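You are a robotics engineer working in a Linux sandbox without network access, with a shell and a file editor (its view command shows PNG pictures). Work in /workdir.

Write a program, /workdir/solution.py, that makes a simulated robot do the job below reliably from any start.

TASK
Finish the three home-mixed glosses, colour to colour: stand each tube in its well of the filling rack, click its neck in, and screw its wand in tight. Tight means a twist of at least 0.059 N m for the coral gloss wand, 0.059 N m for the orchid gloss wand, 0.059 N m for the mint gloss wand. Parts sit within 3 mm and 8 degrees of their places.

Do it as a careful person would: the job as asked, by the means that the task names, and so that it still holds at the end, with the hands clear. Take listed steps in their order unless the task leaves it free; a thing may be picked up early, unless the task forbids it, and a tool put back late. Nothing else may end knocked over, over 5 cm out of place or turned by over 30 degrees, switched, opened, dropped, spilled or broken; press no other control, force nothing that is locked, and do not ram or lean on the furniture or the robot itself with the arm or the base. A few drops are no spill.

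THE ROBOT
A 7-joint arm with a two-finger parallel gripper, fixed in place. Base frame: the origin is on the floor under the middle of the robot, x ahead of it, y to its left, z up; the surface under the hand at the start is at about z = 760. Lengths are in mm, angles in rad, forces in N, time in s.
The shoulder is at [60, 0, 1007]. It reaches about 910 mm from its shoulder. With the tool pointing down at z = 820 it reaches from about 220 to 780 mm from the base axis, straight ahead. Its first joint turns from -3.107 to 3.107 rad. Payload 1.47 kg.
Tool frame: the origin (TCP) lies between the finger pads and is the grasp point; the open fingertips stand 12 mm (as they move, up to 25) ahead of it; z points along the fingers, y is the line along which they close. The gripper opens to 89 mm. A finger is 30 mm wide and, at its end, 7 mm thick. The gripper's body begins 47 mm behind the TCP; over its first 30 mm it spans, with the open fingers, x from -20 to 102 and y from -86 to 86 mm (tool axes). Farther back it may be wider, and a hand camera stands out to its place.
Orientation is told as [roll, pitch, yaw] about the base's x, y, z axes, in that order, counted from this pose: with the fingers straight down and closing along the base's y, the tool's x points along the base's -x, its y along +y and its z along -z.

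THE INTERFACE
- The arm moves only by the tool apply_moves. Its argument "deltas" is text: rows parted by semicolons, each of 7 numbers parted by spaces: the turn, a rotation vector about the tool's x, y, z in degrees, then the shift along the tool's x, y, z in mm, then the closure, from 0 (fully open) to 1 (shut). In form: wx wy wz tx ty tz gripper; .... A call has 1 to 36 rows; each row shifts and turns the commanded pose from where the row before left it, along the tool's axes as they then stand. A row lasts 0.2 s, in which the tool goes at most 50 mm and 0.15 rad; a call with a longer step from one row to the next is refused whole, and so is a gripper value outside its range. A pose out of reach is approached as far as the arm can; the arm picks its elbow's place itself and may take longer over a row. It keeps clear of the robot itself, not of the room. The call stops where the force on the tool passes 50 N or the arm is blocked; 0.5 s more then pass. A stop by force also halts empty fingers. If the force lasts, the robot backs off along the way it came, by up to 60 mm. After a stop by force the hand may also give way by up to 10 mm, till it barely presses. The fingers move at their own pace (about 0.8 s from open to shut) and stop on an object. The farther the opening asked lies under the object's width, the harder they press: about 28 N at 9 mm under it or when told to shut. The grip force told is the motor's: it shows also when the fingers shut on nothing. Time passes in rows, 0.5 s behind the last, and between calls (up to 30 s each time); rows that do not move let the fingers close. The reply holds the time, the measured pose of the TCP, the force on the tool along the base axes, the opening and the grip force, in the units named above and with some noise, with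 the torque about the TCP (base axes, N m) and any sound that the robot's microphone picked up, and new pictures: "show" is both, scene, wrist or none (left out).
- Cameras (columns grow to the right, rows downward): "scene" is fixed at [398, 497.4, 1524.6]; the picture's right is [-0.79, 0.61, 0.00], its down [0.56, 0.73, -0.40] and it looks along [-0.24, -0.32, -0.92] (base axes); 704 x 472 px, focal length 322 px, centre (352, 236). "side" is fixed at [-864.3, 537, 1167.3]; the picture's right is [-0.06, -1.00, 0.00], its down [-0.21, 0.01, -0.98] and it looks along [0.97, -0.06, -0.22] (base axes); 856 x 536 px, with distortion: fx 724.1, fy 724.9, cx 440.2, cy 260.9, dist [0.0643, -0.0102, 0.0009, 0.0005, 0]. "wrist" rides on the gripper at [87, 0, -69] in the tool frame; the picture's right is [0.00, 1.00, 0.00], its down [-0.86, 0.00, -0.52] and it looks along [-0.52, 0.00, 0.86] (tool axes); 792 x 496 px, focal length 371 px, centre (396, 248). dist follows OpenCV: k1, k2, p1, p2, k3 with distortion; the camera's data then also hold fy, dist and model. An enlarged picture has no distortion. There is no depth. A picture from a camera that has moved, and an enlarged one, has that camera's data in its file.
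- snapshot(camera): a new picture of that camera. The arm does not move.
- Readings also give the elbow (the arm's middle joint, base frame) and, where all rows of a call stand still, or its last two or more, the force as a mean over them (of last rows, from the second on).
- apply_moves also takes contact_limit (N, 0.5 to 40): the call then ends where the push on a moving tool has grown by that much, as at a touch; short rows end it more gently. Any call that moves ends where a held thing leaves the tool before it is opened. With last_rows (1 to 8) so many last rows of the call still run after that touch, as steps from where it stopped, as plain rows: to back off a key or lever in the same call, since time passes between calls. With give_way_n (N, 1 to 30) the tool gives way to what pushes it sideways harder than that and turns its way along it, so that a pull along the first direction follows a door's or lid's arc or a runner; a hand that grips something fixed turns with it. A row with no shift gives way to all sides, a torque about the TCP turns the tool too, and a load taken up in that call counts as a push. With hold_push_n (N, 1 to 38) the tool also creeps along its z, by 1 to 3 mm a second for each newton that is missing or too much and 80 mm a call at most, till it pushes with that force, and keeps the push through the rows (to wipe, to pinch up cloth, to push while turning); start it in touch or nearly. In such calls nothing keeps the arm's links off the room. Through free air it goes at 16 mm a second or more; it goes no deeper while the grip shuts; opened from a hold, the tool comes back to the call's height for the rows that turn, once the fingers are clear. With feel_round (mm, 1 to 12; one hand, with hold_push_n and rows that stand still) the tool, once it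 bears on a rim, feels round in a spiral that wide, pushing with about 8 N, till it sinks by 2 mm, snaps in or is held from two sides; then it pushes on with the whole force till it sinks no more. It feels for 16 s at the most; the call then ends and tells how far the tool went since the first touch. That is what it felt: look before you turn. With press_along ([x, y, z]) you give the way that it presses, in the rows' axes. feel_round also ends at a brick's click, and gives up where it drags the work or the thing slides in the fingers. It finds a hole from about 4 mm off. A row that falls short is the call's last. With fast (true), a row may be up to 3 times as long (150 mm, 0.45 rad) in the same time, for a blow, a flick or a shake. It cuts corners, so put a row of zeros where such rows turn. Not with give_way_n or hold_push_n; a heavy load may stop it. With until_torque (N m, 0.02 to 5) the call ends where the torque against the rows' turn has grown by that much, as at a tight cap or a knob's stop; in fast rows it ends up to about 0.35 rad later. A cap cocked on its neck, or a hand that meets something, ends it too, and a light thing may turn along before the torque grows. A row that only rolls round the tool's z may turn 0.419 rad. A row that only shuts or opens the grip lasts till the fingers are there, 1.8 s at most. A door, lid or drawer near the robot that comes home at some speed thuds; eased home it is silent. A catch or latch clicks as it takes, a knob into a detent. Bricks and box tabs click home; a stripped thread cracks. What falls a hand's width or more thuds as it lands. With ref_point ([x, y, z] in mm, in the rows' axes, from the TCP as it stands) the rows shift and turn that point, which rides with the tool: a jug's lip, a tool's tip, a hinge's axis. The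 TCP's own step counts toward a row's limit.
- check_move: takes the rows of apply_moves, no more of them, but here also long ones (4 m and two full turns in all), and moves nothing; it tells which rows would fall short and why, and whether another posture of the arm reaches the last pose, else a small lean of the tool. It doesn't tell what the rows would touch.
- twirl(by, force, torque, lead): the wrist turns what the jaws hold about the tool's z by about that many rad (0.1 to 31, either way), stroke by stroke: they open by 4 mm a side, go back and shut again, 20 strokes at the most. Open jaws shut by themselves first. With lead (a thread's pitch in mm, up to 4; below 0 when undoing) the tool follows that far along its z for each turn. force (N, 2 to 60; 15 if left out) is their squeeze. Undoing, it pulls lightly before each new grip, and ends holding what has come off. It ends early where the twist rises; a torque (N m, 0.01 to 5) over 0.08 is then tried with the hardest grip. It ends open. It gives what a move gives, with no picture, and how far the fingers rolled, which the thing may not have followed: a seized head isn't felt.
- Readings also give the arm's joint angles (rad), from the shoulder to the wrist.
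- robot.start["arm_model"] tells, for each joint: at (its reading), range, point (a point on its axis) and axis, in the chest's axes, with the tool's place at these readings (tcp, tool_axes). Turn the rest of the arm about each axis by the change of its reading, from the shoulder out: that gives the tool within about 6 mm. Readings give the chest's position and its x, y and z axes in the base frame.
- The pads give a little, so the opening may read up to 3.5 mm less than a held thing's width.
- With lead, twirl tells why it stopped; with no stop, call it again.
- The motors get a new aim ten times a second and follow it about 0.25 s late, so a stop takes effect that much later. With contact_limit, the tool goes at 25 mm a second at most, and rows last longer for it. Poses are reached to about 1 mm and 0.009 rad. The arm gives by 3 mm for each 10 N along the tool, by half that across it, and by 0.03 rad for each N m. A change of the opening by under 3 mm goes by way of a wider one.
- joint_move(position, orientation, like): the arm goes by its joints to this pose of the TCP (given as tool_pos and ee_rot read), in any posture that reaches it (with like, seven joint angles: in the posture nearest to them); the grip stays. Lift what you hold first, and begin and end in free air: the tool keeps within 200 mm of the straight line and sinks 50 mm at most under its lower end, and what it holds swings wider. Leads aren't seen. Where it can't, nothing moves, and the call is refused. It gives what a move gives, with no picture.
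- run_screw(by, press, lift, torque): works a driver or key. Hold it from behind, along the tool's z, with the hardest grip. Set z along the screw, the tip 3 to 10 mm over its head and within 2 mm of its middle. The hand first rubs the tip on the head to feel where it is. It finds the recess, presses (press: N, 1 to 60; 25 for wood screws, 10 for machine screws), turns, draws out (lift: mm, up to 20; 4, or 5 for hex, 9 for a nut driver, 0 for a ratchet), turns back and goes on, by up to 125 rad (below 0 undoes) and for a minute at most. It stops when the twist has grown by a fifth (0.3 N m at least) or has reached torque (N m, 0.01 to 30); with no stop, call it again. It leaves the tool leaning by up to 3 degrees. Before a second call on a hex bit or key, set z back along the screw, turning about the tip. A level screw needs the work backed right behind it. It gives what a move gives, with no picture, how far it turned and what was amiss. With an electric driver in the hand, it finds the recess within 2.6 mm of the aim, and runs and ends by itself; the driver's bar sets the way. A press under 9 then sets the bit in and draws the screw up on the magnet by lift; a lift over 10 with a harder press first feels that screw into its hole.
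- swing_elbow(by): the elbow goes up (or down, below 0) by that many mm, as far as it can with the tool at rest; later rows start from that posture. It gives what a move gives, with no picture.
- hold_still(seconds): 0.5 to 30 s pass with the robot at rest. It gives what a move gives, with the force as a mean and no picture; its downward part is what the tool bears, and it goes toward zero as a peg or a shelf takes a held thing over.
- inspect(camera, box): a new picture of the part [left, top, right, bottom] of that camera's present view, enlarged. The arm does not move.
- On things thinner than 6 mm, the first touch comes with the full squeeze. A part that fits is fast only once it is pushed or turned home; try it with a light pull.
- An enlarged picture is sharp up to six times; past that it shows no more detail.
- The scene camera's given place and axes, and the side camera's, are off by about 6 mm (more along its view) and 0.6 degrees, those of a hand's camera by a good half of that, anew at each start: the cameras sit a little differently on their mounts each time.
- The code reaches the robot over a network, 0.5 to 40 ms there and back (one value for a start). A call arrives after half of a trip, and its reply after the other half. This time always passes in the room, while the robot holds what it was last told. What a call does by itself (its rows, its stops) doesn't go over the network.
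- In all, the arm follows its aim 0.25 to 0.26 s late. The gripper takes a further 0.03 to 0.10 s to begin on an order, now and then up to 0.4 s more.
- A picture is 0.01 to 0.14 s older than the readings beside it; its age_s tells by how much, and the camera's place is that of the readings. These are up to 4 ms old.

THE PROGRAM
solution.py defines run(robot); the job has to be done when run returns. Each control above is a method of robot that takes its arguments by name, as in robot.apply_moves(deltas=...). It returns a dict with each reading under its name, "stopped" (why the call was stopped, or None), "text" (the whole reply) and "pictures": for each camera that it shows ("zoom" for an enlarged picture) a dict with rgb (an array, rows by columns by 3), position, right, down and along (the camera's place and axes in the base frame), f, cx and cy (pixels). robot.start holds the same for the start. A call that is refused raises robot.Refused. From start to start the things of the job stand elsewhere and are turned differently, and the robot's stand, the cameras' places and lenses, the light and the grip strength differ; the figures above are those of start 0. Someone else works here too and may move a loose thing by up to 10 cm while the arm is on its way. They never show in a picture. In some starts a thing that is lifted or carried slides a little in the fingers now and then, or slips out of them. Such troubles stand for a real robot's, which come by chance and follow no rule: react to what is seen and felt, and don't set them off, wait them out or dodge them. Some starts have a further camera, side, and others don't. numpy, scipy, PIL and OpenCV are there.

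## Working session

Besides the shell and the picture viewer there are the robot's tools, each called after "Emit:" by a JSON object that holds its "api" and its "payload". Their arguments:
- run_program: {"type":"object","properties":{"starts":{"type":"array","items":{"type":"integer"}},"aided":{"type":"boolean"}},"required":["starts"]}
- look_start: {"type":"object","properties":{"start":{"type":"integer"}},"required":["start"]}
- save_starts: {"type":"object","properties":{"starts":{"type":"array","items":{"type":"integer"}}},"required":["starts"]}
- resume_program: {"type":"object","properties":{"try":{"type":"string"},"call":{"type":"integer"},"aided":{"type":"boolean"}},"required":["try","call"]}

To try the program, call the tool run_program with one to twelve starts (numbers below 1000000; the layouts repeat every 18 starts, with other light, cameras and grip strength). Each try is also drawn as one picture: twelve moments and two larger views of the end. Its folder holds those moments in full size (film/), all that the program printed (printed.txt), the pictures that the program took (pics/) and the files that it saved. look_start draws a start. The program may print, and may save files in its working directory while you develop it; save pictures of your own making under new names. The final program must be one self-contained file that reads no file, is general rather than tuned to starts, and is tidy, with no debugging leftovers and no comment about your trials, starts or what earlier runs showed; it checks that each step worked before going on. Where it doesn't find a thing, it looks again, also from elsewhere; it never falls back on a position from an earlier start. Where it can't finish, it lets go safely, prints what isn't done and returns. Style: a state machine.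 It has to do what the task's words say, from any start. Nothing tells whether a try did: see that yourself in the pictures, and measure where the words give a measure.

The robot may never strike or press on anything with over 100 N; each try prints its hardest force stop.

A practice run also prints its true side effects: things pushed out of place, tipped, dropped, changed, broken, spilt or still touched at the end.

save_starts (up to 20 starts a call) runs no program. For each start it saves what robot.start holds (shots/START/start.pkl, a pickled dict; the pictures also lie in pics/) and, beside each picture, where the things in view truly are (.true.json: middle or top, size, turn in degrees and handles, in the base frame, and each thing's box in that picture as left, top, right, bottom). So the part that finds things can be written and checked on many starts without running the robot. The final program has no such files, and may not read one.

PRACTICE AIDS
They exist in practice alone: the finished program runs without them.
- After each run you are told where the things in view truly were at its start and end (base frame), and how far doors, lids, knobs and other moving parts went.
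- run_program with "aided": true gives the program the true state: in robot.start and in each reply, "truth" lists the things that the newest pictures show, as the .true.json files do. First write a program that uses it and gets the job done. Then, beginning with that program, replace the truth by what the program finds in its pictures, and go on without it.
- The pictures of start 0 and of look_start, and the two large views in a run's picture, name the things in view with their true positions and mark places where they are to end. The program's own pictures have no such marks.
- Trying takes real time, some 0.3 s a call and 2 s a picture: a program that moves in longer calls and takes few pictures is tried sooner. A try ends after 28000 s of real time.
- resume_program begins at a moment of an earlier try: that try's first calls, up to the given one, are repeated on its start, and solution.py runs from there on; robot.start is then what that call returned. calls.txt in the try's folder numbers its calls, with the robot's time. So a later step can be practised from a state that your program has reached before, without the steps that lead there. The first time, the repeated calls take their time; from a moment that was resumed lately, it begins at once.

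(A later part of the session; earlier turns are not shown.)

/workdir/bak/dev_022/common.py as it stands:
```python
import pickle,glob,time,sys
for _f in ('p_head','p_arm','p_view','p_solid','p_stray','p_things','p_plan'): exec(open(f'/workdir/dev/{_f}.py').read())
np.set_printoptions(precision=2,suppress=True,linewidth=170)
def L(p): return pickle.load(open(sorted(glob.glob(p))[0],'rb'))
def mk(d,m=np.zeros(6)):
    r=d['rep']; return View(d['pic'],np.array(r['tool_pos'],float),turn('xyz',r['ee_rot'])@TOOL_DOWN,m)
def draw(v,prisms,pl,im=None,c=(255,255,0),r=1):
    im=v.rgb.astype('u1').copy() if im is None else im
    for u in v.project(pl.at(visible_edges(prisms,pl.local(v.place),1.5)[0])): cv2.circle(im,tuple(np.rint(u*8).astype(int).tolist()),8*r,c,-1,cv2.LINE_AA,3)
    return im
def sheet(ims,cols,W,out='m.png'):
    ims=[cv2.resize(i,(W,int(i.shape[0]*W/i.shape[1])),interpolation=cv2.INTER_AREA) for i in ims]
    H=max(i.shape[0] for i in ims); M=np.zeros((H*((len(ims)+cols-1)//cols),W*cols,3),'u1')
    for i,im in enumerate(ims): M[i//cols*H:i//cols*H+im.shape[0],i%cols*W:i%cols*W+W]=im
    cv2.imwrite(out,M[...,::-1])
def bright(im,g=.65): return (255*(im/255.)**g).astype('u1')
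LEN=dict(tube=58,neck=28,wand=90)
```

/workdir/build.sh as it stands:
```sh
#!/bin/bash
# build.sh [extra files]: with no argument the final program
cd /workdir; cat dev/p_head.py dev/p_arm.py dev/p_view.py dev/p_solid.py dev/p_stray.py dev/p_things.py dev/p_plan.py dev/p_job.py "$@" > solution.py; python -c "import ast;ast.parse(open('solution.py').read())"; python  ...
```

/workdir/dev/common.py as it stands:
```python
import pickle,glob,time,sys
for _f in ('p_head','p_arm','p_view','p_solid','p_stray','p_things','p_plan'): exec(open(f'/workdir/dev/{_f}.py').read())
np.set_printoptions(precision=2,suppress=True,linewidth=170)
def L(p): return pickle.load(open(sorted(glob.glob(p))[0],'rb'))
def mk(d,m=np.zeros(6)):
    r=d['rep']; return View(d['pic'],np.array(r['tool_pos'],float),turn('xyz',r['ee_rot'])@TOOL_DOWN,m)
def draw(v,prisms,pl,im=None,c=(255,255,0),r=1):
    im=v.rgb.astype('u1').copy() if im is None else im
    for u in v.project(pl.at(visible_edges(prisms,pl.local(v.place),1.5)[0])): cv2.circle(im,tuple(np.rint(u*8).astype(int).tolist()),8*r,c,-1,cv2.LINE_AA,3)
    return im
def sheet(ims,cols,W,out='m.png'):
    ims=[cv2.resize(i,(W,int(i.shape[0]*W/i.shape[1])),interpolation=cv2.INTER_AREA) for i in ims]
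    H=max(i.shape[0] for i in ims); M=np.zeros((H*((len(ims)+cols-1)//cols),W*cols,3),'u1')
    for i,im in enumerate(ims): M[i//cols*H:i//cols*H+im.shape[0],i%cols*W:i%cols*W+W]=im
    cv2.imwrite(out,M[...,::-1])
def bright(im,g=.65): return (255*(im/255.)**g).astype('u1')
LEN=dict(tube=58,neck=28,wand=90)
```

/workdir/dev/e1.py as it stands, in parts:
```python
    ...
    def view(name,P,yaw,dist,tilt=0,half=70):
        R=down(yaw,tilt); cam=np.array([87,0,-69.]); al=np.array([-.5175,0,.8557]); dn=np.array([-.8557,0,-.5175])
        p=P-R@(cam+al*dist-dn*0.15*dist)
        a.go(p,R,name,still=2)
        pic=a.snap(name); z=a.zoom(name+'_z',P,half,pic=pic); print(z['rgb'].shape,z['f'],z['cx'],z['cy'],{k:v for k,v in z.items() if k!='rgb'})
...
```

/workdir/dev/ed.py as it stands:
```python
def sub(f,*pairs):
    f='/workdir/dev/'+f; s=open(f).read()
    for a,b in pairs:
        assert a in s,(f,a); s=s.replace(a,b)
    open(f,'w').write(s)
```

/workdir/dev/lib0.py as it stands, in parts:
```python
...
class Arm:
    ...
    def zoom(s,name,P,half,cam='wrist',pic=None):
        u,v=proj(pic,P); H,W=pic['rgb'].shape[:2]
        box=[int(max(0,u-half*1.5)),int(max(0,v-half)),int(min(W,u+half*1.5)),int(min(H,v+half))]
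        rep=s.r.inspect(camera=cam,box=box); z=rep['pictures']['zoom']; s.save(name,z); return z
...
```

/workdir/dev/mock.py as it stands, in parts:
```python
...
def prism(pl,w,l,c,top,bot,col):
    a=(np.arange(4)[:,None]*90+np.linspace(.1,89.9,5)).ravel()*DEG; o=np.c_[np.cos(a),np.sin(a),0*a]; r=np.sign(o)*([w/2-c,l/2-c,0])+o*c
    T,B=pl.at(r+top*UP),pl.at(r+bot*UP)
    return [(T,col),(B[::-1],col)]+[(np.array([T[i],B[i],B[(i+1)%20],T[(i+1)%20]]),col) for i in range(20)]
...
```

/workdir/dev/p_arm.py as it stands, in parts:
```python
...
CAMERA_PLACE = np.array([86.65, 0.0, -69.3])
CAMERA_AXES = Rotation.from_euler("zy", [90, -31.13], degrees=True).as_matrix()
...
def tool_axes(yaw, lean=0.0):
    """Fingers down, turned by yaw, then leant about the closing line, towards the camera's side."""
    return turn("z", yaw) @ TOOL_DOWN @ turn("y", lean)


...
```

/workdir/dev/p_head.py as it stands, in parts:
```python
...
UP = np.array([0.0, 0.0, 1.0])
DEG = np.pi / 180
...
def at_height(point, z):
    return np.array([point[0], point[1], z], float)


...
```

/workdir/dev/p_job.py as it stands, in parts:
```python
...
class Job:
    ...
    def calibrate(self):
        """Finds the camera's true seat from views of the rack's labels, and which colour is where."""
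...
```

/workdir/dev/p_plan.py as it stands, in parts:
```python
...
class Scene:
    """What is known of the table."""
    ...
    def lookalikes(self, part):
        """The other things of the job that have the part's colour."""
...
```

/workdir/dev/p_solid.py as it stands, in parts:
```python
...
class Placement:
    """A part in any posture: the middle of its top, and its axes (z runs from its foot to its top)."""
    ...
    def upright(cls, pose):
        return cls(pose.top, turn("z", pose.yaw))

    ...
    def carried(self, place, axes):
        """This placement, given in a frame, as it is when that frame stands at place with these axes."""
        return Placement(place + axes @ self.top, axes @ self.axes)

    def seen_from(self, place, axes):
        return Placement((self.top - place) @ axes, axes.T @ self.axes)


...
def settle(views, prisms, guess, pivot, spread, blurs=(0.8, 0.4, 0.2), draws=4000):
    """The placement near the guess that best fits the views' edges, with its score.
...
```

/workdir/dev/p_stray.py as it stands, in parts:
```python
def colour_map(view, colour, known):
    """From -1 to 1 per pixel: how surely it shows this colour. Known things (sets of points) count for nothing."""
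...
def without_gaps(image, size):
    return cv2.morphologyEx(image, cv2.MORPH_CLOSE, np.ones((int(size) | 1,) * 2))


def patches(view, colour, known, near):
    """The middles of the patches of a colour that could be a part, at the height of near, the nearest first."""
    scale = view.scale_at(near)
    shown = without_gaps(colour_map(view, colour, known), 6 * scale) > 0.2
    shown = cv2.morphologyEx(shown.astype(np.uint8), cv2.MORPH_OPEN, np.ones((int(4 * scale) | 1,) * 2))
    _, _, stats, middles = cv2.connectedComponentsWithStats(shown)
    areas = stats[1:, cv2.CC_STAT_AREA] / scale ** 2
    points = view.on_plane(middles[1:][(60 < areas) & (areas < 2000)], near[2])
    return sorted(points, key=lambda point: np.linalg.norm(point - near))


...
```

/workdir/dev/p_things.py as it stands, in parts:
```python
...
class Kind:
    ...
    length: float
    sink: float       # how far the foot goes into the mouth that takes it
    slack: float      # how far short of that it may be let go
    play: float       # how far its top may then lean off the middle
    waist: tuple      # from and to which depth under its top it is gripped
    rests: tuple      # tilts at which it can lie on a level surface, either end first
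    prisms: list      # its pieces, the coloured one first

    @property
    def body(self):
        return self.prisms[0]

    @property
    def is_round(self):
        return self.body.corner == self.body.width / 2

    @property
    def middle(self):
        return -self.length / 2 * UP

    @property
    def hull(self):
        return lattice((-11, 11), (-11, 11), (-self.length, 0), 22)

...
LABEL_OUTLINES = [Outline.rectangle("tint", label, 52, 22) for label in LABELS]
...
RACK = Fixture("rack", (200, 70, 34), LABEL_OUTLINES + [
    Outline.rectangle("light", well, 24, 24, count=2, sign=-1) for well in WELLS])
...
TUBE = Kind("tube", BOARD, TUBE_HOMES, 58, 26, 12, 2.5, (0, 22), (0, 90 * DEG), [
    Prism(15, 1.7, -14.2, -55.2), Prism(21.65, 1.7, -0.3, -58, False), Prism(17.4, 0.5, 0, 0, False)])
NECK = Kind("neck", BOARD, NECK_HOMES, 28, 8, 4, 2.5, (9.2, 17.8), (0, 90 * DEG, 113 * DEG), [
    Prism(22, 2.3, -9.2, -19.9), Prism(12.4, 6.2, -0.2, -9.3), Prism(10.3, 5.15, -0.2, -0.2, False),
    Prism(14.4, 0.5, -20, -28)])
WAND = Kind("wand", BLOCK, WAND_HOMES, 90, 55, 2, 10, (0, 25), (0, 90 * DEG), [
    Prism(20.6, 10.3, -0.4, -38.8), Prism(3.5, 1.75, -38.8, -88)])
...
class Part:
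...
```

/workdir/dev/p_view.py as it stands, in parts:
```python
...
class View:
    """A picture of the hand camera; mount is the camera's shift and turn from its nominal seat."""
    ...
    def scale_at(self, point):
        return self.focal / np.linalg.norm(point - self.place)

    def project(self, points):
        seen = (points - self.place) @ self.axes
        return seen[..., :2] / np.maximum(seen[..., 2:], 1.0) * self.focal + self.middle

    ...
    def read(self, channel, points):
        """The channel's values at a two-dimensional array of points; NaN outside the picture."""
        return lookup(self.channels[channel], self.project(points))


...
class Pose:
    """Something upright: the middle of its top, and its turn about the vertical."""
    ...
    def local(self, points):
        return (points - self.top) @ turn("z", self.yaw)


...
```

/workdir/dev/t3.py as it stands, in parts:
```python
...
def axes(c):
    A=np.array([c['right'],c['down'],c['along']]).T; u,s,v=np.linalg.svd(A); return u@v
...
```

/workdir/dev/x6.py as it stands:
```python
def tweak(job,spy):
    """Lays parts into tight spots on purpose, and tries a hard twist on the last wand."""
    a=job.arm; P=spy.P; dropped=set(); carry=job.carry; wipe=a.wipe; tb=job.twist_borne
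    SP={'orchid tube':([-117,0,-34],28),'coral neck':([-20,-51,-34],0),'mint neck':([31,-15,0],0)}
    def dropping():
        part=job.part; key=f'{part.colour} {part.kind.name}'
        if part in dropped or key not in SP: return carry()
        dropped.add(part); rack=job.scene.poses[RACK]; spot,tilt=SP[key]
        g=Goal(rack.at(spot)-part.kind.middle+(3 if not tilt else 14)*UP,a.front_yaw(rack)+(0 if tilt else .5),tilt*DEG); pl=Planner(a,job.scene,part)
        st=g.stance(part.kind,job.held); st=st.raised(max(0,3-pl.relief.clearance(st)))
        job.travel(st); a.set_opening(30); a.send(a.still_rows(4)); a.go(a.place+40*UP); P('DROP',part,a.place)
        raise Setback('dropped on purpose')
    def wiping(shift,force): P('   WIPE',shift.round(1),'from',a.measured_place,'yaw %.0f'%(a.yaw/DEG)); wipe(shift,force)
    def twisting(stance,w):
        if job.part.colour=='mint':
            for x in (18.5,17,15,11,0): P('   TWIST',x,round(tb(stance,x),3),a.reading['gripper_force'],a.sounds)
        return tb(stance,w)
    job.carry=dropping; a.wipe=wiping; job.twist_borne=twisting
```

View /workdir/m.png

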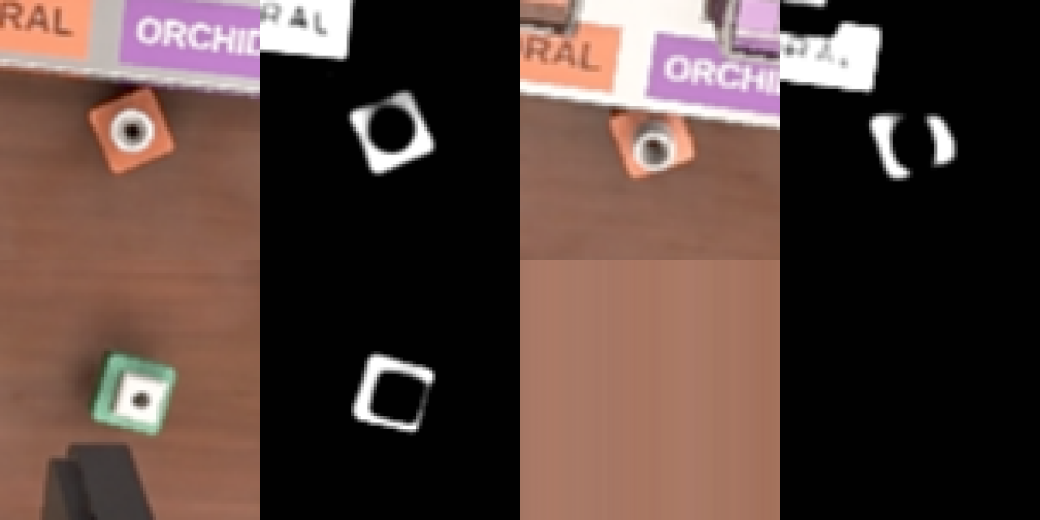

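```bash
cd /workdir; cat > dev/s7.py <<'E'
exec(open('/workdir/dev/common.py').read())
import collections,re
def pat(view,cm,near,gap,speck):
    scale=view.scale_at(near); m=(cm>0.2).astype('u1')
    if speck: m=cv2.morphologyEx(m,cv2.MORPH_OPEN,np.ones((int(speck*scale)|1,)*2))
    m=cv2.morphologyEx(without_gaps(m,gap*scale),cv2.MORPH_OPEN,np.ones((int(4*scale)|1,)*2))
    _,_,st,mid=cv2.connectedComponentsWithStats(m); ar=st[1:,4]/scale**2
    return mid[1:][(60<ar)&(ar<2000)]
R=collections.defaultdict(lambda:np.zeros(3))
for f in sorted(glob.glob('runs/0[12]*/*_se[ta]*_neck_*.pkl')):
    d=pickle.load(open(f,'rb')); c=f[:-4].split('_')[-1]; T=d['T']; t=T.get(f'{c} gloss neck')
    if not t or not any(x['name']==t['name'] for x in d.get('truth') or []) or 'mount' not in d: continue
    v=mk(d,d['mount']); P=np.array(t['centre'],float); u=v.project(P)
    if not(20<u[0]<770 and 20<u[1]<300+150*(v.focal>500)): continue
    sc=Scene(); sc.poses={RACK:Pose(at_height(T['filling rack']['centre'],794),T['filling rack']['yaw']*DEG)}; sc.slots=dict(coral=0,orchid=1,mint=2)
    me=Part(NECK,c,None,None,None)
    for K in(TUBE,WAND):
        o=T[f'{c} gloss {K.name}']; sc.parts.append(Part(K,c,None,Placement.upright(Pose(at_height(o['centre'],o['foot_top_z'][1]),o['yaw']*DEG)),None))
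    cm=colour_map(v,c,sc.lookalikes(me))
    for key in((6,0),(17.4,0),(17.4,2)):
        p=pat(v,cm,P,*key); e=np.linalg.norm(p-u,axis=1)/v.scale_at(P); R[c,v.focal>500,key]+=[1,(e<13).any(),(e>=13).sum()]
        if key==(17.4,0) and not (e<13).any(): print('miss',f[5:],t['tilt'],end='; ')
print()
for k in sorted(R): print(k,R[k])
E
python dev/s7.py 2>&1 | cut -c1-1500
```

```text
miss 015_start12/201_search_neck_orchid.pkl 0; miss 015_start12/204_search_neck_orchid.pkl 0; miss 015_start12/227_search_neck_orchid.pkl 0; miss 015_start12/247_search_neck_orchid.pkl 0; miss 015_start12/267_search_neck_orchid.pkl 0; miss 015_start12/289_search_neck_orchid.pkl 0; miss 015_start12/309_search_neck_orchid.pkl 0; miss 015_start12/329_search_neck_orchid.pkl 0; miss 015_start12/349_search_neck_orchid.pkl 0; miss 015_start12/371_search_neck_orchid.pkl 0; miss 015_start12/391_search_neck_orchid.pkl 0; miss 015_start9/214_search_neck_orchid.pkl 0; miss 015_start9/217_search_neck_orchid.pkl 0; miss 015_start9/239_search_neck_orchid.pkl 0; miss 015_start9/262_search_neck_orchid.pkl 0; miss 015_start9/281_search_neck_orchid.pkl 0; miss 015_start9/304_search_neck_orchid.pkl 0; miss 015_start9/323_search_neck_orchid.pkl 0; miss 015_start9/346_search_neck_orchid.pkl 0; miss 015_start9/365_search_neck_orchid.pkl 0; miss 015_start9/388_search_neck_orchid.pkl 0; miss 015_start9/407_search_neck_orchid.pkl 0; miss 024_start3/556_search_neck_mint.pkl 0; 
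('coral', False, (6, 0)) [22. 22.  4.]
('coral', False, (17.4, 0)) [22. 22.  4.]
('coral', False, (17.4, 2)) [22. 22.  4.]
('coral', True, (6, 0)) [15. 15.  0.]
('coral', True, (17.4, 0)) [15. 15.  0.]
('coral', True, (17.4, 2)) [15. 15.  0.]
('mint', False, (6, 0)) [17. 16.  0.]
('mint', False, (17.4, 0)) [17. 17.  0.]
('mint', False, (17.4, 2)) [17. 17.  0.]
('mint', True, (6, 0)) [59. 53.  0.]
('mint', True, (17.4, 0)) [59. 58.  0.]
('mint', True, (17.4, 2)) [59. 57.  0.]
('orchid', False, (6, 0)) [4. 2. 0.]
('orchid', False, (17.4, 0)) [4. 2. 0.]
('orchid', False, (17.4, 2)) [4. 2. 0.]
('orchid', True, (6, 0)) [35. 15.  0.]
('orchid', True, (17.4, 0)) [35. 15.  0.]
('orchid', True, (17.4, 2)) [35. 15.  0.]
```

```bash
cd /workdir; sed -i "s/ or not any(x\['name'\]==t\['name'\] for x in d.get('truth') or \[\])//; s/if key==(17.4,0) and not (e<13).any(): print('miss',f\[5:\],t\['tilt'\],end='; ')/if key==(17.4,0) and not (e<13).any() and v.focal>500: print(f[5:22],t['tilt'],end='; ')/; s/^    v=mk(d,d\['mount'\]); /    if t['centre'][2]>828: continue\n    v=mk(d,d['mount']); /" dev/s7.py; python dev/s7.py 2>&1 | cut -c1-700
```

```text
024_start3/556_se 0; 
('coral', False, (6, 0)) [22. 22.  4.]
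('coral', False, (17.4, 0)) [22. 22.  4.]
('coral', False, (17.4, 2)) [22. 22.  4.]
('coral', True, (6, 0)) [15. 15.  0.]
('coral', True, (17.4, 0)) [15. 15.  0.]
('coral', True, (17.4, 2)) [15. 15.  0.]
('mint', False, (6, 0)) [17. 16.  0.]
('mint', False, (17.4, 0)) [17. 17.  0.]
('mint', False, (17.4, 2)) [17. 17.  0.]
('mint', True, (6, 0)) [59. 53.  0.]
('mint', True, (17.4, 0)) [59. 58.  0.]
('mint', True, (17.4, 2)) [59. 57.  0.]
('orchid', False, (6, 0)) [2. 2. 0.]
('orchid', False, (17.4, 0)) [2. 2. 0.]
('orchid', False, (17.4, 2)) [2. 2. 0.]
('orchid', True, (6, 0)) [15. 15.  0.]
('orchid', True, (17.4, 0)) [15. 15.  0.]
('orchid', True, (17.4, 2)) [15. 15.  0.]
```

```bash
cd /workdir; python - <<'E'
src=open('/workdir/dev/s7.py').read().split('R=collections')[0]; exec(src)
for pat_,c in (('runs/024_start188/*search_neck_coral*','coral'),('runs/024_start188/*search_neck_mint*','mint'),('runs/024_start3/*search_neck_coral*','coral'),('runs/024_start3/556*','mint')):
  for f in sorted(glob.glob(pat_))[:7]:
    d=pickle.load(open(f,'rb')); v=mk(d,d['mount']); T=d['T']; P=np.array(T[f'{c} gloss neck']['centre'],float); u=v.project(P)
    sc=Scene(); sc.poses={RACK:Pose(at_height(T['filling rack']['centre'],794),T['filling rack']['yaw']*DEG)}; sc.slots=dict(coral=0,orchid=1,mint=2)
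    cm=colour_map(v,c,sc.lookalikes(Part(NECK,c,None,None,None)))
    print(f[9:22],int(v.focal),u.round(),[np.round(np.linalg.norm(pat(v,cm,P,*k)-u,axis=1)/v.scale_at(P)).tolist() for k in((6,0),(17.4,0))])
E
```

```text
start188/333_ 370 [393. 187.] [[89.0, 298.0, 7.0], [84.0, 298.0, 1.0]]
start188/337_ 782 [388. 227.] [[80.0, 10.0, 10.0], [80.0, 1.0]]
start188/341_ 370 [285. 335.] [[378.0, 86.0, 283.0, 8.0, 593.0], [378.0, 86.0, 283.0, 6.0, 587.0]]
start188/345_ 370 [418. 367.] [[376.0, 63.0, 11.0, 10.0, 313.0], [376.0, 65.0, 4.0, 313.0]]
start188/349_ 370 [539. 304.] [[74.0, 7.0, 307.0], [74.0, 2.0, 307.0]]
start188/353_ 370 [579. 126.] [[102.0, 4.0], [102.0, 3.0]]
start188/357_ 370 [347. -10.] [[15.0, 412.0, 549.0, 488.0], [15.0, 425.0, 549.0, 478.0]]
start188/660_ 370 [489. 273.] [[130.0, 253.0, 4.0], [130.0, 253.0, 1.0]]
start188/664_ 785 [420. 266.] [[], [0.0]]
start188/668_ 370 [391. 396.] [[441.0, 199.0, 138.0, 3.0], [441.0, 199.0, 138.0, 0.0]]
start188/672_ 827 [ 502. 1346.] [[561.0], [560.0]]
start188/676_ 370 [510. 424.] [[457.0, 271.0], [457.0, 271.0]]
start188/680_ 370 [608. 385.] [[510.0, 489.0, 133.0, 5.0], [507.0, 133.0, 2.0]]
start188/684_ 370 [631. 214.] [[163.0, 3.0], [163.0, 2.0]]
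start3/330_se 370 [398. 185.] [[85.0, 233.0, 5.0], [84.0, 235.0, 1.0]]
start3/334_se 772 [400. 234.] [[83.0, 10.0, 10.0], [82.0, 1.0]]
start3/338_se 370 [298. 341.] [[374.0, 85.0, 13.0], [374.0, 85.0, 8.0]]
start3/342_se 370 [426. 370.] [[376.0, 66.0, 11.0, 11.0, 252.0], [376.0, 66.0, 4.0, 252.0]]
start3/346_se 370 [548. 297.] [[72.0, 8.0, 276.0], [72.0, 3.0, 277.0]]
start3/350_se 370 [589. 118.] [[101.0, 8.0], [103.0, 1.0]]
start3/354_se 370 [327.  -5.] [[12.0, 489.0, 408.0], [12.0, 489.0, 471.0, 411.0]]
start3/556_se 824 [390. 343.] [[33.0], [35.0]]
```

```bash
cd /workdir; python - <<'E'
exec(open('/workdir/dev/ed.py').read())
sub('p_stray.py',('''def patches(view, colour, known, near):
    """The middles of the patches of a colour that could be a part, at the height of near, the nearest first."""
''','''def patches(view, part, known, near):
    """The middles of the patches of colour that could be the part, at the height of near, the nearest first."""
'''),
('''without_gaps(colour_map(view, colour, known), 6 * scale) > 0.2''','''without_gaps(colour_map(view, part.colour, known), part.kind.gap * scale) > 0.2'''))
sub('p_things.py',('''    @property
    def middle(self):
''','''    @property
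    def gap(self):
        """The widest break that its other pieces, or glints, make in its colour."""
        return max([6] + [prism.width + 3 for prism in self.prisms[1:] if prism.opaque])

    @property
    def middle(self):
'''))
s=open('/workdir/dev/p_job.py').read(); import re
s,n=re.subn(r'patches\((views\[0\]|view), part\.colour,',r'patches(\1, part,',s); print(n); open('/workdir/dev/p_job.py','w').write(s)
sub('x6.py',("; job.twist_borne=twisting",""),("'mint neck':([31,-15,0],0)}","'mint neck':([31,-15,0],0),'orchid neck':([0,52,-34],0),'coral tube':([-40,-50,-34],0)}"),("'orchid tube':([-117,0,-34],28),",""))
E
./build.sh dev/hook.py dev/x6.py
```

```text
3
1659 solution.py
```

Emit:
{"api": "run_program", "payload": {"starts": [188,3], "aided": true}}

```text
start 188: the program ran to its end; ended at 1083 s after 749 calls; force stops 0; side effects: none; picture: runs/025_start188/film.png
truly, at the start (base frame, mm): coral gloss tube middle [286.0, 651.0, 795.0], turned -51.0 degrees; orchid gloss tube middle [322.0, 608.0, 795.0], turned -51.0 degrees; mint gloss tube middle [251.0, 694.0, 795.0], turned -51.0 degrees; coral gloss neck middle [279.0, 572.0, 782.0], turned -51.0 degrees; coral gloss wand middle [605.0, 294.0, 815.0], turned -29.0 degrees; orchid gloss neck middle [207.0, 659.0, 782.0], turned -51.0 degrees; orchid gloss wand middle [702.0, 238.0, 815.0], turned -29.0 degrees; mint gloss neck middle [243.0, 615.0, 782.0], turned -51.0 degrees; mint gloss wand middle [653.0, 266.0, 815.0], turned -29.0 degrees; wand block middle [653.0, 266.0, 791.0], turned -30.0 degrees; filling rack middle [463.0, 463.0, 777.0], turned -45.0 degrees; nude lip gloss middle [668.0, 434.0, 767.0], turned -129.0 degrees; nude lip gloss wand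 middle [682.0, 422.0, 767.0], turned -129.0 degrees
truly, at the end (base frame, mm): coral gloss tube middle [426.0, 514.0, 797.0], turned -48.0 degrees; orchid gloss tube middle [469.0, 470.0, 797.0], turned -48.0 degrees; mint gloss tube middle [513.0, 426.0, 797.0], turned -48.0 degrees; coral gloss neck middle [426.0, 514.0, 832.0], turned -49.0 degrees; coral gloss wand middle [426.0, 514.0, 831.0], turned -32.0 degrees; orchid gloss neck middle [469.0, 470.0, 832.0], turned -48.0 degrees; orchid gloss wand middle [469.0, 470.0, 831.0], turned -46.0 degrees; mint gloss neck middle [513.0, 426.0, 832.0], turned 40.0 degrees; mint gloss wand middle [513.0, 426.0, 831.0], turned -49.0 degrees; filling rack middle [463.0, 463.0, 777.0], turned -45.0 degrees; nude lip gloss middle [668.0, 434.0, 767.0], turned -129.0 degrees; wand block middle [654.0, 266.0, 791.0], turned -30.0 degrees; nude lip gloss wand middle [682.0, 422.0, 767.0], turned -129.0 degrees; slim cherry lipstick middle [647.0, 583.0, 766.0], turned 23.0 degrees; clear lip gloss middle [711.0, 497.0, 767.0], turned -139.0 degrees; coral lip gloss wand middle [730.0, 499.0, 767.0], turned 41.0 degrees
carry, the coral tube: dropped on purpose
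carry, the coral neck: dropped on purpose
carry, the orchid neck: dropped on purpose
carry, the mint neck: dropped on purpose
All three glosses are finished.

start 3: the program ran to its end; ended at 1219 s after 842 calls; force stops 0; side effects: none; picture: runs/025_start3/film.png
truly, at the start (base frame, mm): coral gloss tube middle [294.0, 567.0, 795.0], turned -28.0 degrees; orchid gloss tube middle [343.0, 541.0, 795.0], turned -28.0 degrees; mint gloss tube middle [244.0, 593.0, 795.0], turned -28.0 degrees; coral gloss neck middle [317.0, 491.0, 782.0], turned -28.0 degrees; coral gloss wand middle [558.0, 248.0, 815.0], turned -38.0 degrees; orchid gloss neck middle [218.0, 543.0, 782.0], turned -28.0 degrees; orchid gloss wand middle [646.0, 177.0, 815.0], turned -38.0 degrees; mint gloss neck middle [268.0, 517.0, 782.0], turned -28.0 degrees; mint gloss wand middle [602.0, 212.0, 815.0], turned -38.0 degrees; tube board middle [281.0, 542.0, 768.0], turned -28.0 degrees; filling rack middle [463.0, 393.0, 777.0], turned -45.0 degrees
truly, at the end (base frame, mm): coral gloss tube middle [426.0, 443.0, 797.0], turned -48.0 degrees; orchid gloss tube middle [469.0, 399.0, 797.0], turned -48.0 degrees; mint gloss tube middle [513.0, 355.0, 797.0], turned -48.0 degrees; coral gloss neck middle [426.0, 443.0, 832.0], turned 39.0 degrees; coral gloss wand middle [426.0, 443.0, 831.0], turned -35.0 degrees; orchid gloss neck middle [469.0, 399.0, 832.0], turned -49.0 degrees; orchid gloss wand middle [469.0, 399.0, 831.0], turned -48.0 degrees; mint gloss neck middle [513.0, 355.0, 832.0], turned 130.0 degrees; mint gloss wand middle [513.0, 355.0, 831.0], turned -48.0 degrees; filling rack middle [463.0, 393.0, 777.0], turned -45.0 degrees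; wand block middle [601.0, 214.0, 791.0], turned -39.0 degrees; nude lip gloss middle [668.0, 364.0, 767.0], turned -129.0 degrees; nude lip gloss wand middle [682.0, 352.0, 767.0], turned -129.0 degrees; slim cherry lipstick middle [647.0, 513.0, 766.0], turned 23.0 degrees; clear lip gloss middle [711.0, 427.0, 767.0], turned -139.0 degrees; coral lip gloss wand middle [730.0, 428.0, 767.0], turned 41.0 degrees
carry, the coral tube: dropped on purpose
carry, the coral neck: dropped on purpose
carry, the orchid neck: dropped on purpose
carry, the mint neck: dropped on purpose
All three glosses are finished.
```

```bash
cd /workdir; ./build.sh; cp solution.py bak/sol_026.py; grep -c "Spy\|tweak\|pickle\|truth" solution.py; awk 'length>120{print FNR": "length}' solution.py
```

```text
1575 solution.py
0
```

Emit:
{"api": "run_program", "payload": {"starts": [191,192,193,194,195,196], "aided": false}}

```text
start 191: the program ran to its end; ended at 647 s after 428 calls; force stops 0; side effects: none; picture: runs/026_start191/film.png
truly, at the start (base frame, mm): coral gloss tube middle [306.0, 485.0, 795.0], turned -31.0 degrees; orchid gloss tube middle [354.0, 457.0, 795.0], turned -31.0 degrees; mint gloss tube middle [257.0, 514.0, 795.0], turned -31.0 degrees; coral gloss neck middle [325.0, 409.0, 782.0], turned -31.0 degrees; coral gloss wand middle [613.0, 214.0, 815.0], turned -54.0 degrees; orchid gloss neck middle [229.0, 466.0, 782.0], turned -31.0 degrees; orchid gloss wand middle [676.0, 121.0, 815.0], turned -54.0 degrees; mint gloss neck middle [277.0, 437.0, 782.0], turned -31.0 degrees; mint gloss wand middle [645.0, 168.0, 815.0], turned -54.0 degrees; filling rack middle [463.0, 322.0, 777.0], turned -45.0 degrees; wand block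 middle [645.0, 168.0, 791.0], turned -56.0 degrees; tube board middle [291.0, 461.0, 768.0], turned -31.0 degrees; nude lip gloss middle [668.0, 293.0, 767.0], turned -129.0 degrees
truly, at the end (base frame, mm): coral gloss tube middle [425.0, 372.0, 797.0], turned -48.0 degrees; orchid gloss tube middle [469.0, 328.0, 797.0], turned -48.0 degrees; mint gloss tube middle [513.0, 284.0, 797.0], turned -48.0 degrees; coral gloss neck middle [425.0, 372.0, 832.0], turned -48.0 degrees; coral gloss wand middle [425.0, 372.0, 831.0], turned -47.0 degrees; orchid gloss neck middle [469.0, 328.0, 832.0], turned -50.0 degrees; orchid gloss wand middle [469.0, 328.0, 831.0], turned -50.0 degrees; mint gloss neck middle [513.0, 284.0, 832.0], turned -49.0 degrees; mint gloss wand middle [513.0, 284.0, 831.0], turned -64.0 degrees; filling rack middle [463.0, 322.0, 777.0], turned -45.0 degrees; wand block middle [645.0, 168.0, 791.0], turned -56.0 degrees; nude lip gloss middle [668.0, 293.0, 767.0], turned -129.0 degrees; nude lip gloss wand middle [682.0, 281.0, 767.0], turned -129.0 degrees; slim cherry lipstick middle [647.0, 442.0, 766.0], turned 23.0 degrees; clear lip gloss middle [711.0, 356.0, 767.0], turned -139.0 degrees; coral lip gloss wand middle [730.0, 357.0, 767.0], turned 41.0 degrees
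All three glosses are finished.

start 192: the program ran to its end; ended at 1263 s after 851 calls; force stops 0; side effects: none; picture: runs/026_start192/film.png
truly, at the start (base frame, mm): coral gloss tube middle [313.0, 536.0, 795.0], turned -49.0 degrees; orchid gloss tube middle [350.0, 494.0, 795.0], turned -49.0 degrees; mint gloss tube middle [276.0, 578.0, 795.0], turned -49.0 degrees; coral gloss neck middle [307.0, 457.0, 782.0], turned -49.0 degrees; coral gloss wand middle [637.0, 262.0, 815.0], turned -49.0 degrees; orchid gloss neck middle [234.0, 541.0, 782.0], turned -49.0 degrees; orchid gloss wand middle [709.0, 175.0, 815.0], turned -49.0 degrees; mint gloss neck middle [271.0, 499.0, 782.0], turned -49.0 degrees; mint gloss wand middle [673.0, 219.0, 815.0], turned -49.0 degrees; filling rack middle [463.0, 393.0, 777.0], turned -45.0 degrees; wand block middle [673.0, 218.0, 791.0], turned -50.0 degrees; nude lip gloss middle [668.0, 364.0, 767.0], turned -129.0 degrees; nude lip gloss wand middle [682.0, 352.0, 767.0], turned -129.0 degrees; tube board middle [292.0, 518.0, 768.0], turned -49.0 degrees; clear lip gloss middle [711.0, 427.0, 767.0], turned -139.0 degrees; slim cherry lipstick middle [647.0, 513.0, 766.0], turned 23.0 degrees
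truly, at the end (base frame, mm): coral gloss tube middle [411.0, 408.0, 797.0], turned 48.0 degrees; orchid gloss tube middle [460.0, 369.0, 797.0], turned 138.0 degrees; mint gloss tube middle [508.0, 330.0, 797.0], turned -42.0 degrees; coral gloss neck middle [411.0, 408.0, 832.0], turned -42.0 degrees; coral gloss wand middle [411.0, 408.0, 831.0], turned -41.0 degrees; orchid gloss neck middle [460.0, 369.0, 832.0], turned -42.0 degrees; orchid gloss wand middle [460.0, 369.0, 831.0], turned -57.0 degrees; mint gloss neck middle [508.0, 330.0, 832.0], turned 138.0 degrees; mint gloss wand middle [508.0, 330.0, 831.0], turned -57.0 degrees; filling rack middle [454.0, 362.0, 777.0], turned -39.0 degrees; nude lip gloss middle [668.0, 364.0, 767.0], turned -129.0 degrees; wand block middle [673.0, 218.0, 791.0], turned -50.0 degrees; nude lip gloss wand middle [682.0, 352.0, 767.0], turned -129.0 degrees; clear lip gloss middle [711.0, 427.0, 767.0], turned -139.0 degrees; slim cherry lipstick middle [647.0, 513.0, 766.0], turned 23.0 degrees; coral lip gloss wand middle [730.0, 428.0, 767.0], turned 41.0 degrees
insert, the coral tube: it does not go in
carry, the coral tube: the move stopped short (stopped in row 7: the held thing left the tool; the commanded pose is now the measured one)
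carry, the mint neck: the move stopped short (stopped in row 10: the held thing left the tool; the commanded pose is now the measured one)
All three glosses are finished.

start 193: the program ran to its end; ended at 676 s after 443 calls; force stops 0; side effects: none; picture: runs/026_start193/film.png
truly, at the start (base frame, mm): coral gloss tube middle [357.0, 585.0, 795.0], turned -48.0 degrees; orchid gloss tube middle [395.0, 543.0, 795.0], turned -48.0 degrees; mint gloss tube middle [320.0, 626.0, 795.0], turned -48.0 degrees; coral gloss neck middle [354.0, 505.0, 782.0], turned -48.0 degrees; coral gloss wand middle [607.0, 315.0, 815.0], turned -43.0 degrees; orchid gloss neck middle [278.0, 588.0, 782.0], turned -48.0 degrees; orchid gloss wand middle [688.0, 236.0, 815.0], turned -43.0 degrees; mint gloss neck middle [316.0, 547.0, 782.0], turned -48.0 degrees; mint gloss wand middle [648.0, 275.0, 815.0], turned -43.0 degrees; wand block middle [647.0, 275.0, 791.0], turned -44.0 degrees; filling rack middle [498.0, 428.0, 777.0], turned -45.0 degrees; nude lip gloss middle [703.0, 399.0, 767.0], turned -129.0 degrees; nude lip gloss wand middle [718.0, 387.0, 767.0], turned -129.0 degrees; tube board middle [337.0, 566.0, 768.0], turned -48.0 degrees; clear lip gloss middle [747.0, 462.0, 767.0], turned -139.0 degrees; clear lip gloss wand middle [759.0, 447.0, 767.0], turned -139.0 degrees
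truly, at the end (base frame, mm): coral gloss tube middle [461.0, 478.0, 797.0], turned -47.0 degrees; orchid gloss tube middle [505.0, 434.0, 797.0], turned -48.0 degrees; mint gloss tube middle [549.0, 390.0, 797.0], turned -48.0 degrees; coral gloss neck middle [461.0, 478.0, 832.0], turned -47.0 degrees; coral gloss wand middle [461.0, 478.0, 831.0], turned -46.0 degrees; orchid gloss neck middle [505.0, 434.0, 832.0], turned -49.0 degrees; orchid gloss wand middle [505.0, 434.0, 831.0], turned -48.0 degrees; mint gloss neck middle [549.0, 390.0, 832.0], turned -50.0 degrees; mint gloss wand middle [549.0, 390.0, 831.0], turned -49.0 degrees; filling rack middle [498.0, 428.0, 777.0], turned -45.0 degrees; wand block middle [648.0, 275.0, 791.0], turned -44.0 degrees; nude lip gloss middle [703.0, 399.0, 767.0], turned -129.0 degrees; nude lip gloss wand middle [718.0, 387.0, 767.0], turned -129.0 degrees; slim cherry lipstick middle [683.0, 548.0, 766.0], turned 23.0 degrees; clear lip gloss middle [747.0, 462.0, 767.0], turned -139.0 degrees; coral lip gloss wand middle [765.0, 464.0, 767.0], turned 41.0 degrees
All three glosses are finished.

start 194: the program ran to its end; ended at 634 s after 421 calls; force stops 0; side effects: none; picture: runs/026_start194/film.png
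truly, at the start (base frame, mm): coral gloss tube middle [302.0, 658.0, 795.0], turned -38.0 degrees; orchid gloss tube middle [346.0, 624.0, 795.0], turned -38.0 degrees; mint gloss tube middle [257.0, 692.0, 795.0], turned -38.0 degrees; coral gloss neck middle [311.0, 579.0, 782.0], turned -38.0 degrees; coral gloss wand middle [598.0, 355.0, 815.0], turned -44.0 degrees; orchid gloss neck middle [223.0, 648.0, 782.0], turned -38.0 degrees; orchid gloss wand middle [677.0, 276.0, 815.0], turned -44.0 degrees; mint gloss neck middle [267.0, 614.0, 782.0], turned -38.0 degrees; mint gloss wand middle [637.0, 315.0, 815.0], turned -44.0 degrees
truly, at the end (base frame, mm): coral gloss tube middle [425.0, 514.0, 797.0], turned -48.0 degrees; orchid gloss tube middle [469.0, 470.0, 797.0], turned -48.0 degrees; mint gloss tube middle [513.0, 426.0, 797.0], turned -48.0 degrees; coral gloss neck middle [425.0, 514.0, 832.0], turned -48.0 degrees; coral gloss wand middle [425.0, 514.0, 831.0], turned -31.0 degrees; orchid gloss neck middle [469.0, 470.0, 832.0], turned -49.0 degrees; orchid gloss wand middle [469.0, 470.0, 831.0], turned -48.0 degrees; mint gloss neck middle [513.0, 426.0, 832.0], turned -49.0 degrees; mint gloss wand middle [513.0, 426.0, 831.0], turned -48.0 degrees; filling rack middle [463.0, 463.0, 777.0], turned -45.0 degrees; wand block middle [637.0, 315.0, 791.0], turned -45.0 degrees; nude lip gloss middle [668.0, 434.0, 767.0], turned -129.0 degrees; nude lip gloss wand middle [682.0, 422.0, 767.0], turned -129.0 degrees; slim cherry lipstick middle [647.0, 583.0, 766.0], turned 23.0 degrees; clear lip gloss middle [711.0, 497.0, 767.0], turned -139.0 degrees; coral lip gloss wand middle [730.0, 499.0, 767.0], turned 41.0 degrees
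All three glosses are finished.

start 195: the program ran to its end; ended at 650 s after 421 calls; force stops 0; side effects: none; picture: runs/026_start195/film.png
truly, at the start (base frame, mm): coral gloss tube middle [226.0, 546.0, 795.0], turned -31.0 degrees; orchid gloss tube middle [274.0, 517.0, 795.0], turned -31.0 degrees; mint gloss tube middle [179.0, 575.0, 795.0], turned -31.0 degrees; coral gloss neck middle [245.0, 469.0, 782.0], turned -31.0 degrees; coral gloss wand middle [519.0, 260.0, 815.0], turned -26.0 degrees; orchid gloss neck middle [149.0, 528.0, 782.0], turned -31.0 degrees; orchid gloss wand middle [619.0, 210.0, 815.0], turned -26.0 degrees; mint gloss neck middle [197.0, 498.0, 782.0], turned -31.0 degrees; mint gloss wand middle [569.0, 235.0, 815.0], turned -26.0 degrees; tube board middle [212.0, 522.0, 768.0], turned -31.0 degrees
truly, at the end (base frame, mm): coral gloss tube middle [354.0, 443.0, 797.0], turned -48.0 degrees; orchid gloss tube middle [399.0, 399.0, 797.0], turned -47.0 degrees; mint gloss tube middle [442.0, 355.0, 797.0], turned -46.0 degrees; coral gloss neck middle [354.0, 443.0, 832.0], turned -47.0 degrees; coral gloss wand middle [354.0, 443.0, 831.0], turned -30.0 degrees; orchid gloss neck middle [399.0, 399.0, 832.0], turned -48.0 degrees; orchid gloss wand middle [399.0, 399.0, 831.0], turned -47.0 degrees; mint gloss neck middle [442.0, 355.0, 832.0], turned -48.0 degrees; mint gloss wand middle [442.0, 355.0, 831.0], turned -47.0 degrees; filling rack middle [392.0, 392.0, 777.0], turned -45.0 degrees; wand block middle [569.0, 235.0, 791.0], turned -27.0 degrees; nude lip gloss middle [597.0, 364.0, 767.0], turned -129.0 degrees; nude lip gloss wand middle [612.0, 352.0, 767.0], turned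 -129.0 degrees; slim cherry lipstick middle [577.0, 513.0, 766.0], turned 23.0 degrees; clear lip gloss middle [641.0, 426.0, 767.0], turned -139.0 degrees; coral lip gloss wand middle [659.0, 428.0, 767.0], turned 41.0 degrees
All three glosses are finished.

start 196: the program ran to its end; ended at 653 s after 426 calls; force stops 0; side effects: none; picture: runs/026_start196/film.png
truly, at the start (base frame, mm): coral gloss tube middle [303.0, 606.0, 795.0], turned -40.0 degrees; orchid gloss tube middle [346.0, 571.0, 795.0], turned -40.0 degrees; mint gloss tube middle [260.0, 642.0, 795.0], turned -40.0 degrees; coral gloss neck middle [310.0, 527.0, 782.0], turned -40.0 degrees; coral gloss wand middle [588.0, 279.0, 815.0], turned -38.0 degrees; orchid gloss neck middle [224.0, 599.0, 782.0], turned -40.0 degrees; orchid gloss wand middle [674.0, 208.0, 815.0], turned -38.0 degrees; mint gloss neck middle [267.0, 563.0, 782.0], turned -40.0 degrees; mint gloss wand middle [631.0, 244.0, 815.0], turned -38.0 degrees; wand block middle [631.0, 244.0, 791.0], turned -40.0 degrees
truly, at the end (base frame, mm): coral gloss tube middle [461.0, 478.0, 797.0], turned -48.0 degrees; orchid gloss tube middle [505.0, 434.0, 797.0], turned -48.0 degrees; mint gloss tube middle [548.0, 391.0, 797.0], turned -48.0 degrees; coral gloss neck middle [461.0, 478.0, 832.0], turned -49.0 degrees; coral gloss wand middle [461.0, 478.0, 831.0], turned -49.0 degrees; orchid gloss neck middle [505.0, 434.0, 832.0], turned -49.0 degrees; orchid gloss wand middle [505.0, 434.0, 831.0], turned -48.0 degrees; mint gloss neck middle [548.0, 391.0, 832.0], turned -50.0 degrees; mint gloss wand middle [548.0, 391.0, 831.0], turned -49.0 degrees; filling rack middle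 [498.0, 428.0, 777.0], turned -45.0 degrees; wand block middle [631.0, 244.0, 791.0], turned -40.0 degrees; nude lip gloss middle [703.0, 399.0, 767.0], turned -129.0 degrees; nude lip gloss wand middle [718.0, 387.0, 767.0], turned -129.0 degrees; slim cherry lipstick middle [683.0, 548.0, 766.0], turned 23.0 degrees; clear lip gloss middle [747.0, 462.0, 767.0], turned -139.0 degrees; coral lip gloss wand middle [765.0, 464.0, 767.0], turned 41.0 degrees
All three glosses are finished.
```

```bash
cd /workdir; python - <<'E'
exec(open('/workdir/dev/common.py').read())
F=sorted(glob.glob('runs/026_start192/pics/*.png')); names=[f.split('/')[-1][:-4] for f in F]; print(' '.join(names[10:60]))
sel=[f for f in F if 58<=int(f.split('/')[-1][:3])][:12]
ims=[]
for f in sel:
    im=bright(cv2.imread(f)[...,::-1]).copy(); cv2.putText(im,f.split('/')[-1][:-4],(10,40),0,1.3,(255,255,0),3); ims.append(im)
sheet(ims,3,420)
E
```

```text
038_zoom 044_zoom 048_zoom 053_zoom 058_zoom 062_zoom 075_wrist 078_zoom 147_zoom 151_wrist 155_zoom 160_zoom 164_zoom 168_zoom 173_zoom 177_wrist 181_zoom 186_zoom 190_zoom 195_zoom 214_zoom 219_zoom 223_zoom 228_zoom 252_zoom 257_zoom 261_zoom 265_zoom 270_zoom 283_wrist 285_zoom 293_zoom 303_zoom 307_zoom 311_zoom 315_wrist 319_zoom 324_zoom 328_zoom 332_zoom 359_zoom 363_zoom 368_zoom 372_zoom 376_zoom 388_wrist 390_zoom 399_zoom 409_zoom 420_wrist
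```

View /workdir/m.png

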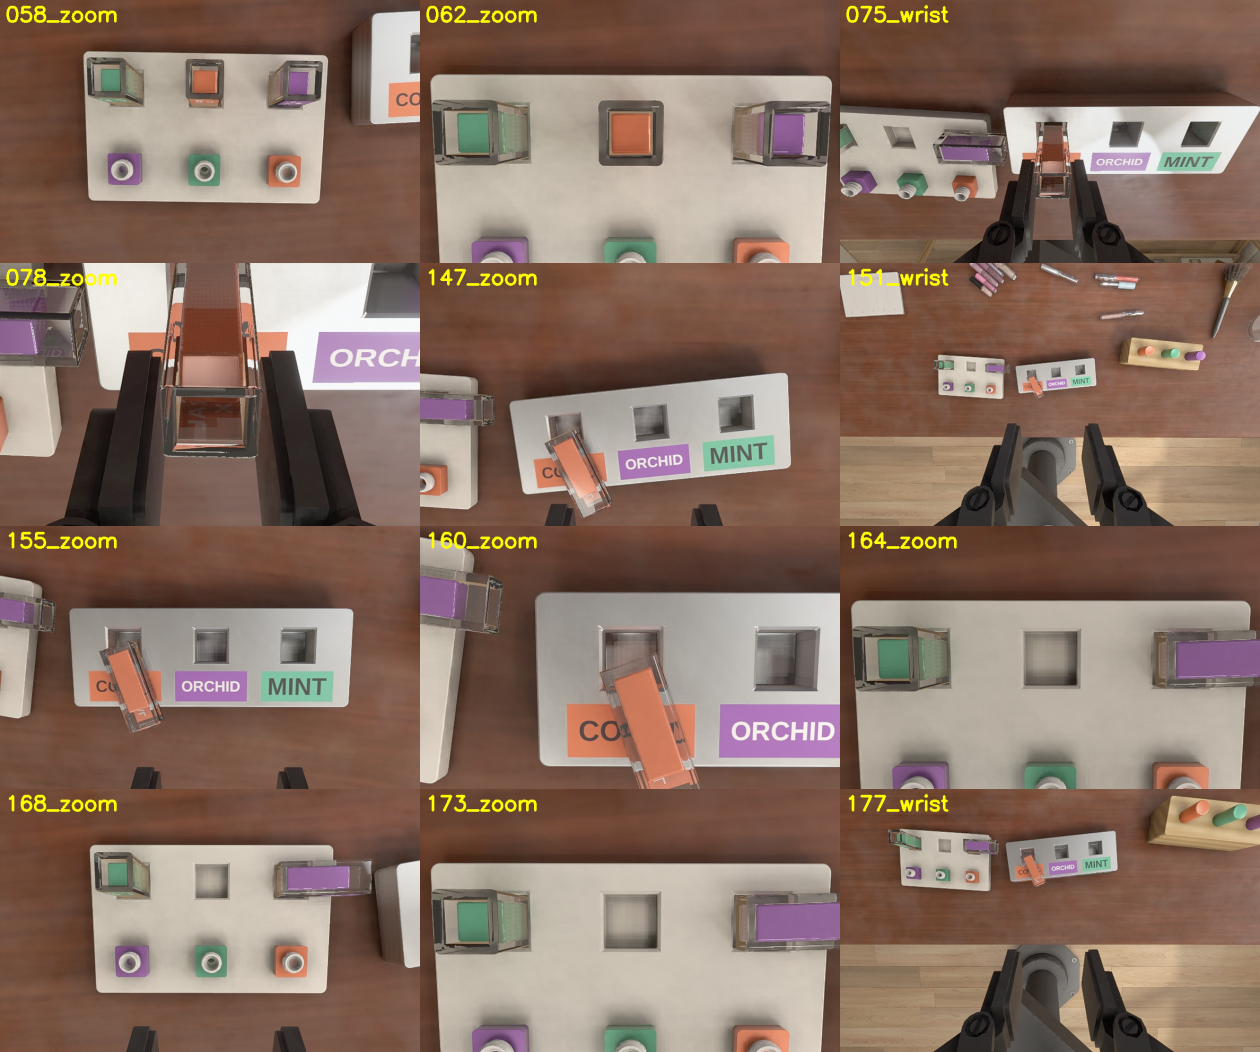

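```bash
cd /workdir; cat > dev/s8.py <<'E'
exec(open('/workdir/dev/common.py').read())
import json
def load(f,m=np.zeros(6)):
    j=json.load(open(f[:-4]+'.json')); j['rgb']=cv2.imread(f)[...,::-1]; A=np.array([j['right'],j['down'],j['along']]).T@CAMERA_AXES.T; A=Rotation.from_matrix(A).as_matrix()
    return View(j,np.array(j['position'])-A@CAMERA_PLACE,A,m)
def mount(run,xy):
    F=sorted(glob.glob(f'runs/{run}/pics/*zoom.png'))[:8]; return calibrate([load(f) for f in F],LABEL_OUTLINES,Pose(np.array([*xy,794.]),-45*DEG))
if __name__=='__main__':
    m,r,a=mount('026_start192',(463,393)); print(m,r,a); v=load('runs/026_start192/pics/078_zoom.png',m); print(v.tool_place)
    exp=Placement(np.array([0,0,2.5]),tool_axes(0).T).carried(v.tool_place,v.tool_axes); piv=exp.local(v.tool_place+15*v.tool_axes[:,2]); ims=[]
    for dz,sp in ((0,[0.25,0.3,0.3,.003,.004,.005]),(3,[.6,.3,5,.003,.035,.005]),(9,[.6,.3,7,.003,.035,.005]),(15,[2,.3,5,.003,.1,.005])):
        pl,s=settle([v],TUBE.prisms,Placement(exp.top-dz*UP,exp.axes),piv,sp); h=pl.seen_from(v.tool_place,v.tool_axes); print(dz,round(s,3),h.top,h.axes[:,2]); ims.append(draw(v,TUBE.prisms,pl,bright(v.rgb))[:,200:600])
    sheet(ims,4,300)
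E
python dev/s8.py; sed -n 76,146p runs/026_start192/calls.txt | awk '{printf "%s:%s ",$1,$2}' | cut -c1-900
```

```text
[ 2.46 -1.21  3.43 -0.   -0.   -0.  ] Pose(top=array([463.85, 391.68, 793.9 ]), yaw=np.float64(-0.7857870493978993)) 1.0
[425.79 440.98 867.  ]
0 0.39 [-0.01 -0.03  2.39] [ 0. -0. -1.]
3 0.401 [-0.14  0.04  2.04] [-0.05 -0.01 -1.  ]
9 0.405 [-1.06 -0.01  3.31] [-0.05 -0.   -1.  ]
15 0.507 [-0.09  0.38 17.84] [-0.06 -0.   -1.  ]
76:84.8 77:85.9 78:87.0 79:89.5 80:90.6 81:91.6 82:94.1 83:95.2 84:96.2 85:98.7 86:99.8 87:100.9 88:103.4 89:104.5 90:105.5 91:108.0 92:109.1 93:110.2 94:112.7 95:113.8 96:114.8 97:117.3 98:118.5 99:119.5 100:122.0 101:123.1 102:124.0 103:126.6 104:127.7 105:128.7 106:131.2 107:132.3 108:133.2 109:135.7 110:136.9 111:137.9 112:140.4 113:141.5 114:142.5 115:145.0 116:146.3 117:146.4 118:147.1 119:149.1 120:150.4 121:150.4 122:152.2 123:153.2 124:153.2 125:153.3 126:155.5 127:156.5 128:156.5 129:156.6 130:158.9 131:159.9 132:160.0 133:160.1 134:161.4 135:162.4 136:162.5 137:162.6 138:164.5 139:165.5 140:165.6 141:165.7 142:167.0 143:168.0 144:168.1 145:168.2 146:169.5 
```

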